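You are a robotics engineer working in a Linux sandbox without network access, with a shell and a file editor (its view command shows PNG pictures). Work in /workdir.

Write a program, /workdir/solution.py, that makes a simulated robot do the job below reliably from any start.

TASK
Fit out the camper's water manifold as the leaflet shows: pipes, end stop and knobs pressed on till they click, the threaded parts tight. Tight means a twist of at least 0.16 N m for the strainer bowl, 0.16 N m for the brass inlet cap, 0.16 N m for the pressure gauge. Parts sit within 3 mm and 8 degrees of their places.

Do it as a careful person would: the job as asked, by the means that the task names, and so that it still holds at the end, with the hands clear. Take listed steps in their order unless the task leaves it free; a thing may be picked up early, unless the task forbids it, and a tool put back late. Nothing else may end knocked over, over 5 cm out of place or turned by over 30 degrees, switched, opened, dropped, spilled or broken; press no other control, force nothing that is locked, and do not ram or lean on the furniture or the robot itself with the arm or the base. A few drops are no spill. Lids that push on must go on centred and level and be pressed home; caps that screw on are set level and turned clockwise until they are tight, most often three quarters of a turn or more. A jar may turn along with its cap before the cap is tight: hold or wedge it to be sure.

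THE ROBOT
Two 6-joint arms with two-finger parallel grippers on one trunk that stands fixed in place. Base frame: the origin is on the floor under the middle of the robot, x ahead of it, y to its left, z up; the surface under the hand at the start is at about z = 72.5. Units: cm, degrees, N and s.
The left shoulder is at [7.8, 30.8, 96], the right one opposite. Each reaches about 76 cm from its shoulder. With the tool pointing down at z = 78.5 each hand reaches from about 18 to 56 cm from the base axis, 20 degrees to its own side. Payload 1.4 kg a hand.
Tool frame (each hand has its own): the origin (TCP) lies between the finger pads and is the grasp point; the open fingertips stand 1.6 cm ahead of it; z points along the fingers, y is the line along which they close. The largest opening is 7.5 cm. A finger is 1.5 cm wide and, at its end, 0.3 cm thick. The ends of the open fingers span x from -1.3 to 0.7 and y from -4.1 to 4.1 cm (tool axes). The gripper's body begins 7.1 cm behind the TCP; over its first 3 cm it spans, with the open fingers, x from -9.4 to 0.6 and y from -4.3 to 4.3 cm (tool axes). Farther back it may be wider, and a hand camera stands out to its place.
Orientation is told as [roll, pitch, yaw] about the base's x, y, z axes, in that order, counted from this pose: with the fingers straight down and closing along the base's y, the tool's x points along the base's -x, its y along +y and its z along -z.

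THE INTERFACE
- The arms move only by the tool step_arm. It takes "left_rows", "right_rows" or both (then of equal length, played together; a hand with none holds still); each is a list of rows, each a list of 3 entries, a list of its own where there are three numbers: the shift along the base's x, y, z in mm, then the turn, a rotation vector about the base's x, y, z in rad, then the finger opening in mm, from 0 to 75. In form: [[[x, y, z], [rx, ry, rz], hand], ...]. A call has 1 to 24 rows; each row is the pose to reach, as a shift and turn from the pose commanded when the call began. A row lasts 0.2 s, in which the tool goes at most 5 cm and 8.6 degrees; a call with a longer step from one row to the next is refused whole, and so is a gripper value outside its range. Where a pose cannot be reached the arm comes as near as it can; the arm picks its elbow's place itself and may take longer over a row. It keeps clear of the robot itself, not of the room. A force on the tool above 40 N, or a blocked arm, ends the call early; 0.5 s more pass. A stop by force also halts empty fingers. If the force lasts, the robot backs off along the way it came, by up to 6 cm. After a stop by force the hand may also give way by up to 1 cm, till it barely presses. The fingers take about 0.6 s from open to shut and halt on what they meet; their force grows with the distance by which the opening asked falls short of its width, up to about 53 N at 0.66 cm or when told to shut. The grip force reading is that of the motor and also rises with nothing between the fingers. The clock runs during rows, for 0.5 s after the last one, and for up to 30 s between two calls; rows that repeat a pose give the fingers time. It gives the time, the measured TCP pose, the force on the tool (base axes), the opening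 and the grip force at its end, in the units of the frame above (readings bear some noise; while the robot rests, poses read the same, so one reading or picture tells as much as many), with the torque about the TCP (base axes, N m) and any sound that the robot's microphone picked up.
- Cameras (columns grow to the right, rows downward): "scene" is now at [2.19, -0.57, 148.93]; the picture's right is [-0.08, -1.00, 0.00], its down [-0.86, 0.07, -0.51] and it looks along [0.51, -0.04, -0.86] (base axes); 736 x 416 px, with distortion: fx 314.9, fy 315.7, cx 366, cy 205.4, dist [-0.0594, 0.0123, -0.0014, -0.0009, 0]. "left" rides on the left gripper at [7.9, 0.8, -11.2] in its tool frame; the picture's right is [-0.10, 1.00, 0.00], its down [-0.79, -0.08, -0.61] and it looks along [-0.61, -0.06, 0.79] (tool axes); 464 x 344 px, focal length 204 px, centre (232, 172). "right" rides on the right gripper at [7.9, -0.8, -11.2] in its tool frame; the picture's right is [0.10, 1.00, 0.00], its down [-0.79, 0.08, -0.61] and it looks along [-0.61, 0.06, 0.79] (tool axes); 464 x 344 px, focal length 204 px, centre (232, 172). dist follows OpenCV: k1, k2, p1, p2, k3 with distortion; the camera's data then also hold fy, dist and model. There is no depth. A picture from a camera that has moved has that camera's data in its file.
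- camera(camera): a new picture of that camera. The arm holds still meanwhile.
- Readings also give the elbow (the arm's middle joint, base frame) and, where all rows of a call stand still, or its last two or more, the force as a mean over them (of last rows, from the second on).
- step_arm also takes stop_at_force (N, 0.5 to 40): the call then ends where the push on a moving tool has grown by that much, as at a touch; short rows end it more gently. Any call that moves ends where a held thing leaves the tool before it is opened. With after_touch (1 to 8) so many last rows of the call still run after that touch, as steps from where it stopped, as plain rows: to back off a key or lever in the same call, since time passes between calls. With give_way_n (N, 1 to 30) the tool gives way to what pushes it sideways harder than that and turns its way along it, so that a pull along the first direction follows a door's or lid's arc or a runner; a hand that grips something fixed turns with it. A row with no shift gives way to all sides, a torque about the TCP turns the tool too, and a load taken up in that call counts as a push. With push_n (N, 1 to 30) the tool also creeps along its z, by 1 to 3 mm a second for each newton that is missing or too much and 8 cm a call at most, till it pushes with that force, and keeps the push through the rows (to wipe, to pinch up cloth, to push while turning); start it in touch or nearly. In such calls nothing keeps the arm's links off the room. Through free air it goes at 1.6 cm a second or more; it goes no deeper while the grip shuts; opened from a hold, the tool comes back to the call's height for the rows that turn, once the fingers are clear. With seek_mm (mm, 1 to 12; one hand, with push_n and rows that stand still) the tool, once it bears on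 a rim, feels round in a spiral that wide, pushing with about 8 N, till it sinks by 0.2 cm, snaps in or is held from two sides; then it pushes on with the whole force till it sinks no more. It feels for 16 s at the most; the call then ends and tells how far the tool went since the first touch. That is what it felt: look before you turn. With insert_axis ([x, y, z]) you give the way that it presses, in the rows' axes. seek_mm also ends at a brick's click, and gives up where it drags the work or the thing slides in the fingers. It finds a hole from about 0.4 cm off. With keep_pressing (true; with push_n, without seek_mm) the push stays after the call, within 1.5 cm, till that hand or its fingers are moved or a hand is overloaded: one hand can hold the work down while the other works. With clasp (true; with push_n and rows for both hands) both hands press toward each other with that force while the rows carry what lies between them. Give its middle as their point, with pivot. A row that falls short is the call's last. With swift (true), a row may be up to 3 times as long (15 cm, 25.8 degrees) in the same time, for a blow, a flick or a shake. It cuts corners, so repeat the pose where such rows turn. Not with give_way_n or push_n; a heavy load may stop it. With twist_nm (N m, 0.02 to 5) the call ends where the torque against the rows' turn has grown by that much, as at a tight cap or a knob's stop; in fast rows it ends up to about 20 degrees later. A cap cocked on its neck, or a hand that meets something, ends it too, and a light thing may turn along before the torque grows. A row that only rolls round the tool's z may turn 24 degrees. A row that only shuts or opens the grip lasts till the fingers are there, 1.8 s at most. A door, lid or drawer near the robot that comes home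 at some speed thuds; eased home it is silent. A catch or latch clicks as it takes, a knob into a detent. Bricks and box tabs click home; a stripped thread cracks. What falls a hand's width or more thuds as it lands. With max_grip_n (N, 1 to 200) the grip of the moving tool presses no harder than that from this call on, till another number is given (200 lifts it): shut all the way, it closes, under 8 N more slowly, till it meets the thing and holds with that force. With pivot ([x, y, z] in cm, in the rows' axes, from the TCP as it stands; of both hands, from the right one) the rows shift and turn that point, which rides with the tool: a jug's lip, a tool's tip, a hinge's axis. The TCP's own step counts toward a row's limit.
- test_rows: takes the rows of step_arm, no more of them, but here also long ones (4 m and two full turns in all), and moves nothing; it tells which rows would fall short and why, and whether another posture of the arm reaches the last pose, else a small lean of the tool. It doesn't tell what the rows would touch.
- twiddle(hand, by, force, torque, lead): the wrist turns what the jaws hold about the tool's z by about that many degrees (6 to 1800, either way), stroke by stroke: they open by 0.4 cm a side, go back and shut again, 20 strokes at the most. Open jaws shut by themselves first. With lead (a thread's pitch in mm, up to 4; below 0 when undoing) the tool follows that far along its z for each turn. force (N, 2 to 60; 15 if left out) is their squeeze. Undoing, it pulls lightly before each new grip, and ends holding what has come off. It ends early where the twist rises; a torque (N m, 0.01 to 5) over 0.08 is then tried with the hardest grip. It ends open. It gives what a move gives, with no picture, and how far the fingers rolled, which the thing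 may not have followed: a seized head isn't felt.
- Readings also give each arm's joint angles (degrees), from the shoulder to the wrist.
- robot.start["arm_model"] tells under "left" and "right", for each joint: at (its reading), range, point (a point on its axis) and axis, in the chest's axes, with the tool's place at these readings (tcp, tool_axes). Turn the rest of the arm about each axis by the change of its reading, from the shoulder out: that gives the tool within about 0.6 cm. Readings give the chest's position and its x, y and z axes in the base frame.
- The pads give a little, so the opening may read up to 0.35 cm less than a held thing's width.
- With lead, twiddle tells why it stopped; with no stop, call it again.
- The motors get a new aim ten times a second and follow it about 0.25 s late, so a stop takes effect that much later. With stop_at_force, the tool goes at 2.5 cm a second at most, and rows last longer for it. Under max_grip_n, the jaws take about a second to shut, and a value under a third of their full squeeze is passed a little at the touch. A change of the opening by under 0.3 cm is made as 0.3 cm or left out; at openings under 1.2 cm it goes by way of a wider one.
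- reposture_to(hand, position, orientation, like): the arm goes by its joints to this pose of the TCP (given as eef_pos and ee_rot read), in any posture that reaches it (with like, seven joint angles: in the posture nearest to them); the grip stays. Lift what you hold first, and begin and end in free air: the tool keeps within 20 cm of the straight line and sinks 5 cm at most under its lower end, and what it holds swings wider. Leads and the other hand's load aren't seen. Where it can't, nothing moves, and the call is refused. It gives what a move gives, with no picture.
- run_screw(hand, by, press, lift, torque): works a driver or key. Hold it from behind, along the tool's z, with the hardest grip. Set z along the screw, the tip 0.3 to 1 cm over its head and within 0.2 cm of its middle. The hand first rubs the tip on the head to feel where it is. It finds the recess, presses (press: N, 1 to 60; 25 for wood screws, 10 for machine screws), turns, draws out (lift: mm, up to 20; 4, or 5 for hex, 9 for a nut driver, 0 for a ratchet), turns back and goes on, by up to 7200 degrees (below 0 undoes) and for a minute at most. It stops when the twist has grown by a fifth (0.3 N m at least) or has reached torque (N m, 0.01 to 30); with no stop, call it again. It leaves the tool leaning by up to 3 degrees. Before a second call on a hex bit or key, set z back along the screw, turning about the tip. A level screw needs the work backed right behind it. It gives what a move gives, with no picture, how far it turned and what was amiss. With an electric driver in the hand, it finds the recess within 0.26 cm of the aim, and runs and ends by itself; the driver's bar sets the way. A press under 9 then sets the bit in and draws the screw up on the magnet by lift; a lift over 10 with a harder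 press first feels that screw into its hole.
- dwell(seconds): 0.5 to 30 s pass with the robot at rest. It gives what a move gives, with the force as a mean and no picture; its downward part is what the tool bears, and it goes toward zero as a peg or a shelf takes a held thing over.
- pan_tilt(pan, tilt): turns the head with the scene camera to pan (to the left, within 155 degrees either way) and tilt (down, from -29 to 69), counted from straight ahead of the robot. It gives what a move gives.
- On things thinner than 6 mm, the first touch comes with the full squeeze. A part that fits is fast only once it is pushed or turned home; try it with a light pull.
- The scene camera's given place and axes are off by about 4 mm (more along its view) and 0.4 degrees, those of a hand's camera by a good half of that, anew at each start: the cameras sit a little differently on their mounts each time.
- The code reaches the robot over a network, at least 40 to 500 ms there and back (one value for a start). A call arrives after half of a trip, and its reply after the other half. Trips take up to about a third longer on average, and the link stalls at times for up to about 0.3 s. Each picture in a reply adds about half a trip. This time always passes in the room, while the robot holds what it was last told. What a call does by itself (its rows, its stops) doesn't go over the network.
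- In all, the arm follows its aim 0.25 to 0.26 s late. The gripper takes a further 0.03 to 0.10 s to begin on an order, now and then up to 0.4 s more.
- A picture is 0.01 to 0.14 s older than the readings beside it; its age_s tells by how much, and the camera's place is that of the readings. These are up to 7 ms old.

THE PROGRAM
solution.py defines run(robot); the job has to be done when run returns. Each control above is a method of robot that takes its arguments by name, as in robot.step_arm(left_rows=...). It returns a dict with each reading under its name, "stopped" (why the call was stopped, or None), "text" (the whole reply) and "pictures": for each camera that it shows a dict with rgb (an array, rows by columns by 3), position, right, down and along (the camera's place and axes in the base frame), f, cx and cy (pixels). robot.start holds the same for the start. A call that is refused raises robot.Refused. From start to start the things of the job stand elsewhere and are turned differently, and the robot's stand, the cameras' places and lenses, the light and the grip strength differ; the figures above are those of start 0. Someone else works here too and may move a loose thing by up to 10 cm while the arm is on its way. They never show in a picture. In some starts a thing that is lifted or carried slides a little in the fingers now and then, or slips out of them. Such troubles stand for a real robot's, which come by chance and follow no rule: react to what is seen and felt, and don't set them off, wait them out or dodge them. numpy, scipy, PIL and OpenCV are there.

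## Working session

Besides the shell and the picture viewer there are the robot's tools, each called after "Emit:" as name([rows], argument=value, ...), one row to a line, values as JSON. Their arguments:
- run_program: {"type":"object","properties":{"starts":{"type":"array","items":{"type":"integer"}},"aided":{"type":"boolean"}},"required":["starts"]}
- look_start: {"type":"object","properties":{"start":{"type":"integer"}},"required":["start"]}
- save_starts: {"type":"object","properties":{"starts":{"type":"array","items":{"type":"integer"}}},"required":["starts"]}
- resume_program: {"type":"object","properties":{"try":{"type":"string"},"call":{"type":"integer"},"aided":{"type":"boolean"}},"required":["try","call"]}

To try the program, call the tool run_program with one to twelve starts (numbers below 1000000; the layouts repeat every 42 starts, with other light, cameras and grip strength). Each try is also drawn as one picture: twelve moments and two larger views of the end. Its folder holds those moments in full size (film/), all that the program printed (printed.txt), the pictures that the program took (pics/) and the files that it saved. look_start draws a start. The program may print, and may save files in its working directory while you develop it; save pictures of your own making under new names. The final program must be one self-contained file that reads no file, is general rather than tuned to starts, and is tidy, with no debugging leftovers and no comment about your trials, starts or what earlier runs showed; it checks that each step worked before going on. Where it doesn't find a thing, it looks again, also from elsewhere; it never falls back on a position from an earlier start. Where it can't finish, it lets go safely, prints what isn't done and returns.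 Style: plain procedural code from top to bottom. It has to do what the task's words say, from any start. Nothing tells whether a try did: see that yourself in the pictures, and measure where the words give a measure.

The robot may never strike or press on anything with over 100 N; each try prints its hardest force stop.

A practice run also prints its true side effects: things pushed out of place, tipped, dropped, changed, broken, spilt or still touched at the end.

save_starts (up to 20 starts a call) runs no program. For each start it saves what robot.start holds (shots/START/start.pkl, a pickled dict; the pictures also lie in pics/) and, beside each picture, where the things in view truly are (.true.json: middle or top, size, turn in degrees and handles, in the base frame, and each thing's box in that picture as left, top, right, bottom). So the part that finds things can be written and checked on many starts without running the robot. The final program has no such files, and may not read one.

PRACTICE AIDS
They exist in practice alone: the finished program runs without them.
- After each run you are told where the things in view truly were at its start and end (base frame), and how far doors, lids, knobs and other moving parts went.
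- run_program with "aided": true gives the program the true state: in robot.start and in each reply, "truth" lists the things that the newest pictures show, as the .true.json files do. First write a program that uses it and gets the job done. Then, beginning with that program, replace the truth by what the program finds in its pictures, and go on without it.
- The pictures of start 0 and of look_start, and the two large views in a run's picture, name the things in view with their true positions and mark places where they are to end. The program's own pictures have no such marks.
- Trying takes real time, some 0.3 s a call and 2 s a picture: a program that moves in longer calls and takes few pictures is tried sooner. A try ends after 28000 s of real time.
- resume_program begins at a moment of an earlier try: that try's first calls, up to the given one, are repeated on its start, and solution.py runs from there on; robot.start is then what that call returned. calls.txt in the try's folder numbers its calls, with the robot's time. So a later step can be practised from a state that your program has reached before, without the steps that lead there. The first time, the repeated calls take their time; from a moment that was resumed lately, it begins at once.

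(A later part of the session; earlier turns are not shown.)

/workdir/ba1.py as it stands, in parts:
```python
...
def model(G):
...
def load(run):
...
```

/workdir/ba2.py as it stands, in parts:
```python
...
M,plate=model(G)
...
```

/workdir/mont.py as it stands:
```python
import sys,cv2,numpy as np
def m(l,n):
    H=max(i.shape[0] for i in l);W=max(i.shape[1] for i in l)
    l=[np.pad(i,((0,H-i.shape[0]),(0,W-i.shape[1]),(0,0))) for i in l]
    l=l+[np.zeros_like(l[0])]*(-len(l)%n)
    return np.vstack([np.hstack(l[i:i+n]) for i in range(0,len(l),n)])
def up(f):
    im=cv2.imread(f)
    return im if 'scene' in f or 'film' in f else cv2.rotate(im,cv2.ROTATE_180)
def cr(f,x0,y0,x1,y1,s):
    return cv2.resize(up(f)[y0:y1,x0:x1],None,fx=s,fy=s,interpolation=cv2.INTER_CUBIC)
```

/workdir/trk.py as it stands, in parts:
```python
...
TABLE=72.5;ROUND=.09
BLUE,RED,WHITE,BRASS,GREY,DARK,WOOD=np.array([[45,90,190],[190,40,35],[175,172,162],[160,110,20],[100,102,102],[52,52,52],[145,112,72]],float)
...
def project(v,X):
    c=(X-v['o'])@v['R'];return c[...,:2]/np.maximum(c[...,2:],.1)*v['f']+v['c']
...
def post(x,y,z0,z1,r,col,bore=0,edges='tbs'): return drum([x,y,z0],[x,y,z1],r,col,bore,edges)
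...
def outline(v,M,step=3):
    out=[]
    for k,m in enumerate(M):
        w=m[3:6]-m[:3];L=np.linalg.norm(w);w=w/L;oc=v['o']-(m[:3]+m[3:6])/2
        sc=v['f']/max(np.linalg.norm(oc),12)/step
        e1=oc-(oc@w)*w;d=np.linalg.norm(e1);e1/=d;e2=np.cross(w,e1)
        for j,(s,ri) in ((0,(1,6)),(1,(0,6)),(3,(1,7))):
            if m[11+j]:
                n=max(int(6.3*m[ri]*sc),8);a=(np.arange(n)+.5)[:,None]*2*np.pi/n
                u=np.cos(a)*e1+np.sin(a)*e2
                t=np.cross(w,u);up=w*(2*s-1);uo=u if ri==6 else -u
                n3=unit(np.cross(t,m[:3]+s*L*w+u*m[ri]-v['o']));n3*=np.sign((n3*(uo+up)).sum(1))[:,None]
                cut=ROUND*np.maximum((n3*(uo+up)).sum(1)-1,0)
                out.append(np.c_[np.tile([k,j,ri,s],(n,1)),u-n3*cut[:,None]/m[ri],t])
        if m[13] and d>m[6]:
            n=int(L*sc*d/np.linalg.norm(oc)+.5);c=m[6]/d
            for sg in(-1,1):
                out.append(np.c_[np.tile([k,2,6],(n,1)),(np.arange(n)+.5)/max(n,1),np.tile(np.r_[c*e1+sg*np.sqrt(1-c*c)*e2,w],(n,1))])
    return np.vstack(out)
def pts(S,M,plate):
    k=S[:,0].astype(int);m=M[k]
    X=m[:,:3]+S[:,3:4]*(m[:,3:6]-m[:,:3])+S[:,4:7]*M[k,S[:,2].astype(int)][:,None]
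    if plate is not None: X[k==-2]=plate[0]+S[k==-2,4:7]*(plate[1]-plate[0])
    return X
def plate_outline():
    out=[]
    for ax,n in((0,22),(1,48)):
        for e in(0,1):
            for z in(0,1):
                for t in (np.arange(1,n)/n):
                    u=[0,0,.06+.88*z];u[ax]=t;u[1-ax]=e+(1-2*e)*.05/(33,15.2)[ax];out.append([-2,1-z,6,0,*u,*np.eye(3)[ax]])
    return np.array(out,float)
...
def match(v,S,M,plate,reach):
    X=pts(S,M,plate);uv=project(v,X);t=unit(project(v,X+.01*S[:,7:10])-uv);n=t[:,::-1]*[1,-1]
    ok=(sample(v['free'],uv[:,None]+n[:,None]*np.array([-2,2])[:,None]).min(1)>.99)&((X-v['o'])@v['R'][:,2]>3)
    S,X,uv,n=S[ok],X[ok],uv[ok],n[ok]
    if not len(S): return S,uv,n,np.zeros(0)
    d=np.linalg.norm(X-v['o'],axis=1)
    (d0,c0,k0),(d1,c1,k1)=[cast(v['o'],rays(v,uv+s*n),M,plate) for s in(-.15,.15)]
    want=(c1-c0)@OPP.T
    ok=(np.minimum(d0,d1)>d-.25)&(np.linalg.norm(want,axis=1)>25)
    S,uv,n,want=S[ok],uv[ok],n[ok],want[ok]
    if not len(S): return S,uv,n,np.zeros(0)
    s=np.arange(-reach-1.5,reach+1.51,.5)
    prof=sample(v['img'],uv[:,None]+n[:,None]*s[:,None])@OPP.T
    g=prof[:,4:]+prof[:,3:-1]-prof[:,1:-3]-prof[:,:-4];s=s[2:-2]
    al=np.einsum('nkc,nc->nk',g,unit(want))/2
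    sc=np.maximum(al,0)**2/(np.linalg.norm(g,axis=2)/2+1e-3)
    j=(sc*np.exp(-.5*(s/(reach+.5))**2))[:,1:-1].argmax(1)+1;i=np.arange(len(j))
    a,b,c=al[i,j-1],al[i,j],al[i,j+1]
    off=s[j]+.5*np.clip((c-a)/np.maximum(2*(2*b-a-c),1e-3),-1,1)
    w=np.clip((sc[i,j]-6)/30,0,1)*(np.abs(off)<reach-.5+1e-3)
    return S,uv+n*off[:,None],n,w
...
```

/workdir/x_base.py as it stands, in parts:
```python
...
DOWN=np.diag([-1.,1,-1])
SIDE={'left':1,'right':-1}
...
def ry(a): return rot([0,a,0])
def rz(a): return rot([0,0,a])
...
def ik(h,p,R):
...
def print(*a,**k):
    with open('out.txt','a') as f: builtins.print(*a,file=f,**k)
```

```bash
cd /workdir; python3 - <<'E'
s=open('trk.py').read()
s=s.replace("u-n3*cut[:,None]/m[ri],t])","u,t,-n3*cut[:,None]])").replace("e2,w],(n,1))","e2,w,0,0,0],(n,1))")
s=s.replace("u=[0,0,.06+.88*z];u[ax]=t;u[1-ax]=e+(1-2*e)*.05/(33,15.2)[ax];out.append([-2,1-z,6,0,*u,*np.eye(3)[ax]])","u=[0,0,z];u[ax]=t;u[1-ax]=e;c=(1-2*np.array(u))*.05;c[ax]=0;out.append([-2,1-z,6,0,*u,*np.eye(3)[ax],*c])")
s=s.replace("(plate[1]-plate[0])\n    return X","(plate[1]-plate[0])\n    return X+S[:,10:13]").replace("X=pts(S,M,plate);uv=project(v,X);t=","X=pts(S,M,plate)-S[:,10:13];uv=project(v,X);t=")
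open('trk.py','w').write(s)
import json
json.dump({'mz':2.4,'lr': 1.306, 'dx': -3.793, 'y0': 5.529, 'pitch': 4.717, 'dz': 4.392, 'dr': 1.236, 'dt': 0.275, 'sr': 0.369, 'sz': 5.264, 'cx': 4.035, 'cz': 4.891, 'cr': 1.303, 'ci': 0.81, 'ct': 0.239, 'c5': -13.539, 'gy': -14.047, 'gz': 5.378, 'gr': 1.182, 'gi': 0.75, 'gt': 0.921, 'bx': -4.178, 'by': 11.832, 'bz': 4.747, 'br': 1.247, 'bt': 1.0, 'hr': 1.45, 'tx': 3.62, 'ty': 11.842, 'tr': 2.602, 'tz': 3.708, 'nr': 1.952, 'nz': 4.57, 'pr': 0.741, 'pz': 5.126, 'ur': 0.914, 'uz': 2.076, 'mr': 1.3, 'wr': 1.323, 'vr': 1.304, 'px0': -7.571, 'px1': 7.571, 'pt': 0.901, 'pb': 0.0},open('G.json','w'))
E
python3 ba2.py | cut -c1-1300 | tail -4 | head -2; python3 cal1.py | grep -v scale
```

```text
{'mz': 2.348, 'lr': 1.312, 'dx': -3.794, 'y0': 5.498, 'pitch': 4.693, 'dz': 4.366, 'dr': 1.241, 'dt': 0.333, 'sr': 0.377, 'sz': 5.261, 'cx': 3.988, 'cz': 4.881, 'cr': 1.305, 'ci': 0.786, 'ct': 0.323, 'c5': -13.476, 'gy': -13.982, 'gz': 5.375, 'gr': 1.185, 'gi': 0.75, 'gt': 1.01, 'bx': -4.186, 'by': 11.769, 'bz': 4.778, 'br': 1.24, 'bt': 1.0, 'hr': 1.45, 'tx': 3.581, 'ty': 11.783, 'tr': 2.597, 'tz': 3.712, 'nr': 1.963, 'nz': 4.548, 'pr': 0.764, 'pz': 5.098, 'ur': 0.911, 'uz': 2.035, 'mr': 1.309, 'wr': 1.317, 'vr': 1.276, 'px0': -7.633, 'px1': 7.633, 'pt': 0.829, 'pb': 0.0}
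(-2, 0) 2624 0.92 med 0.02 mad 0.12 | (-2, 1) 1482 0.90 med -0.01 mad 0.08 | (0, 0) 3425 0.91 med -0.17 mad 0.26 | (0, 1) 2964 0.97 med 0.05 mad 0.18 | (0, 2) 402 0.91 med -0.05 mad 0.32 | (0, 3) 3647 0.89 med 0.07 mad 0.50 | (1, 2) 905 0.48 med 0.00 mad 0.15 | (2, 2) 724 0.72 med -0.02 mad 0.14 | (3, 2) 4969 0.88 med 0.01 mad 0.13 | (4, 0) 2579 0.94 med 0.03 mad 0.30 | (4, 1) 2312 0.99 med -0.00 mad 0.13 | (4, 2) 288 0.83 med 0.02 mad 0.19 | (5, 2) 146 0.95 med -0.02 mad 0.20 | (6, 0) 891 0.82 med 0.18 mad 0.43 | (6, 1) 899 0.55 med -0.01 mad 0.31 | (6, 2) 817 0.72 med 0.00 mad 0.19 | (32, 0) 693 0.41 med -0.02 mad 0.22 | (32, 1) 553 0.86 med -0.11 mad 0.19 | (32, 2) 65 0.71 med 0.00 mad 0.13 | (32, 3) 493 0.66 med 0.22 mad 0.62 | (33, 2) 147 0.56 med 0.03 mad 0.15 | (34, 2) 82 0.80 med -0.10 mad 0.13 | (35, 2) 912 0.92 med 0.01 mad 0.14 | (36, 0) 524 0.59 med -0.04 mad 0.20 | (36, 1) 436 0.93 med 0.02 mad 0.15 | (36, 2) 116 0.43 med 0.03 mad 0.21 | (38, 0) 495 0.59 med 0.02 mad 0.26 | (38, 2) 54 0.28 med -0.50 mad 0.75 | (40, 0) 758 0.93 med 0.01 mad 0.11 | (40, 1) 443 0.72 med 0.04 mad 0.10 | (40, 2) 11 1.00 med 0.03 mad 0.07 | (41, 0) 639 0.89 med -0.00 mad 0.10 | (42, 0) 295 0.89 med -0.00 mad 0.28 | (43, 2) 616 0.93 med 0.02 mad 0.14 | (44, 2) 986 0.96 med 0.00 mad 0.13 | [
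005_start3 left offs [0.53 0.95 0.53 0.19 0.13 0.12]
005_start3 left grav [0.56 0.9  0.49 0.18 0.09 0.11]
005_start3 left lag [0.53 0.66 0.42 0.18 0.1  0.09] [-0.55  0.15 -0.59 -0.57  1.83 -2.32] [ 0.33  0.05 -0.18] [-0.    0.24  0.23  0.72] lag [-0.11 -0.05 -0.   -0.   -0.01 -0.05]
005_start3 right offs [0.75 1.28 0.57 0.15 0.16 0.12]
005_start3 right grav [0.75 1.24 0.54 0.12 0.1  0.12]
005_start3 right lag [0.55 0.76 0.33 0.12 0.1  0.07] [-0.52  0.89 -1.15  0.98  0.78  2.91] [ 0.44 -0.07  0.11] [-0.01  0.18  0.37  0.54] lag [-0.18 -0.05  0.01 -0.02 -0.01  0.  ]
005_start17 left offs [1.19 0.99 0.87 0.2  0.16 0.15]
005_start17 left grav [1.14 0.97 0.78 0.17 0.11 0.14]
005_start17 left lag [0.81 0.86 0.64 0.17 0.12 0.1 ] [ 0.23 -2.09 -0.82 -4.25 -0.84  0.83] [-0.19  0.1   0.07] [ 0.06  0.74 -0.24  0.44] lag [-0.12 -0.06 -0.01 -0.04 -0.11 -0.02]
005_start17 right offs [0.75 1.92 0.93 0.14 0.19 0.12]
005_start17 right grav [0.62 1.94 0.68 0.13 0.13 0.12]
005_start17 right lag [0.6  1.64 0.55 0.17 0.13 0.11] [-1.28  3.05 -3.58  3.2   1.27 -2.45] [ 0.04 -0.1   0.21] [-0.13  0.49  0.71  0.44] lag [-0.14 -0.04  0.07  0.15  0.21 -0.01]
005_start8 left offs [0.77 1.16 0.45 0.16 0.15 0.15]
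005_start8 left grav [0.75 1.11 0.54 0.12 0.1  0.15]
005_start8 left lag [0.5  0.57 0.32 0.11 0.09 0.06] [ 0.   -0.06 -1.22 -0.59  0.89  5.26] [ 0.22 -0.26  0.11] [0.   0.4  0.09 0.57] lag [-0.16 -0.05  0.01  0.01 -0.02 -0.03]
005_start8 right offs [0.72 1.06 0.37 0.18 0.21 0.13]
005_start8 right grav [0.69 0.97 0.44 0.16 0.14 0.13]
005_start8 right lag [0.56 0.77 0.38 0.16 0.13 0.07] [-0.18  0.11 -1.14 -0.78 -0.17 -6.72] [-0.11  0.02  0.57] [0.02 0.28 0.44 0.37] lag [-0.09  0.03  0.11  0.12 -0.02 -0.02]
```

```bash
cd /workdir; cat > feas.py <<'E'
from ba1 import *
import glob
from x_base import DOWN
M0,plate=model(G)
def layout(s):
    seen={}
    for f in glob.glob(f'shots/{s}/pics/*.true.json'):
        for t in json.load(open(f))['things']: seen[(t['name'],tuple(t['centre']))]=t
    return list(seen.values())
def dist(P,M):
    W=M[:,3:6]-M[:,:3];L=np.linalg.norm(W,axis=1);W=W/L[:,None];d=P[:,None]-M[:,:3];z=(d*W).sum(2)
    r=np.linalg.norm(d-z[...,None]*W,axis=2)-M[:,6];z=np.abs(z-L/2)-L/2
    return (np.hypot(np.maximum(r,0),np.maximum(z,0))+np.minimum(np.maximum(r,z),0)).min(1)
if __name__=='__main__':
 for s in range(40):
    T=layout(s);pn=[t for t in T if t['name']=='manifold panel']
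    if not pn: continue
    c=np.array(pn[0]['centre'][:2]+[TABLE]);M=M0.copy();M[:,:3]+=c;M[:,3:6]+=c
    out=[]
    for t in T:
        if t['size'][0]>5: continue
        O=np.vstack([M]+[post(*u['centre'][:2],*u['foot_top_z'],u['size'][0]/2,RED) for u in T if u is not t and u['size'][0]<5])
        ok={}
        for h in SIDE:
            for th in range(0,60,4):
                for dy in range(-90,91,15):
                    a=np.arctan2(t['centre'][1]-30*SIDE[h],t['centre'][0]-6)+np.radians(dy)
                    R=rz(a)@ry(-np.radians(th))@DOWN;g=np.array(t['centre'][:2]+[t['foot_top_z'][1]-.6 if t['tilt']<20 else 73.7])
                    p=g-R@[0,0,.9]
                    q=ik(h,p,R)
                    if q is None or q[2]<np.radians(-76.24+12): continue
                    cam=p+R@[8.6,.8*SIDE[h],-12.1]
                    if cam[2]-1.9>TABLE+.3 and dist(cam[None],O)[0]>2.2: ok.setdefault(h,set()).add(th)
        if not ok or min(min(v) for v in ok.values())>=36: out.append(f"{t['name']} {t['centre'][:2]} r={min(np.hypot(t['centre'][0]-6,t['centre'][1]-30*k) for k in(1,-1)):.1f} "+(str({h[0]:(min(v),max(v)) for h,v in ok.items()}) if ok else 'NONE'))
    print(s,c[:2],out)
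E
python3 feas.py
```

```text
0 [49.3 -7. ] []
1 [54.4  3. ] ["end stop [66.8, -9.7] r=64.1 {'r': (36, 52)}"]
3 [49.4  3. ] []
4 [54.4  3. ] ["end stop [68.7, -3.6] r=68.0 {'r': (52, 52)}"]
5 [49.4  8. ] []
6 [59.4 13. ] []
7 [49.4  3. ] ["end stop [69.3, -20.6] r=64.0 {'r': (36, 52)}"]
8 [54.3 -2. ] ["strainer screen [67.4, 2.9] r=67.1 {'l': (44, 56)}", "pressure gauge [69.1, -32.3] r=63.1 {'r': (36, 56)}"]
9 [54.4 13. ] ["red valve knob [68.3, 50.3] r=65.5 {'l': (40, 52)}"]
10 [54.3 -7. ] []
11 [54.4  8. ] ["end stop [65.6, 0.7] r=66.4 {'l': (44, 44), 'r': (48, 52)}"]
12 [49.4  8. ] ["end stop [70.2, -17.4] r=65.4 {'r': (40, 52)}"]
13 [59.4  3. ] ["end stop [69.9, -18.8] r=64.9 {'r': (40, 52)}"]
15 [49.4  3. ] []
16 [54.3 -2. ] ["end stop [72.1, -30.0] r=66.1 {'r': (44, 52)}"]
17 [49.3 -2. ] []
18 [54.4 13. ] ["end stop [74.9, -22.6] r=69.3 {'r': (52, 52)}"]
19 [49.4  3. ] []
20 [49.3 -7. ] []
21 [49.4  3. ] []
22 [49.4  3. ] ["end stop [63.4, 0.0] r=64.8 {'l': (40, 52), 'r': (40, 52)}"]
23 [49.4 13. ] ["end stop [64.2, -2.7] r=64.3 {'l': (44, 52), 'r': (36, 52)}"]
24 [54.3 -2. ] ['end stop [66.6, -4.6] r=65.7 NONE']
25 [49.4  8. ] []
26 [49.3 -2. ] ["end stop [69.2, -36.5] r=63.5 {'r': (36, 52)}"]
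27 [49.3 -2. ] []
28 [49.4  3. ] []
29 [49.4 13. ] []
30 [49.4  3. ] []
31 [49.4 13. ] ["strainer bowl [67.6, 44.2] r=63.2 {'l': (36, 56)}"]
32 [49.3 -2. ] []
35 [54.4 13. ] ["strainer screen [69.8, 24.8] r=64.0 {'l': (36, 56)}"]
36 [49.4  3. ] ["brass inlet cap [72.5, -16.1] r=67.9 {'r': (48, 48)}"]
37 [54.3 -7. ] []
38 [49.4  3. ] []
39 [49.4  3. ] ["end stop [63.4, -4.1] r=63.0 {'r': (36, 52)}"]
```

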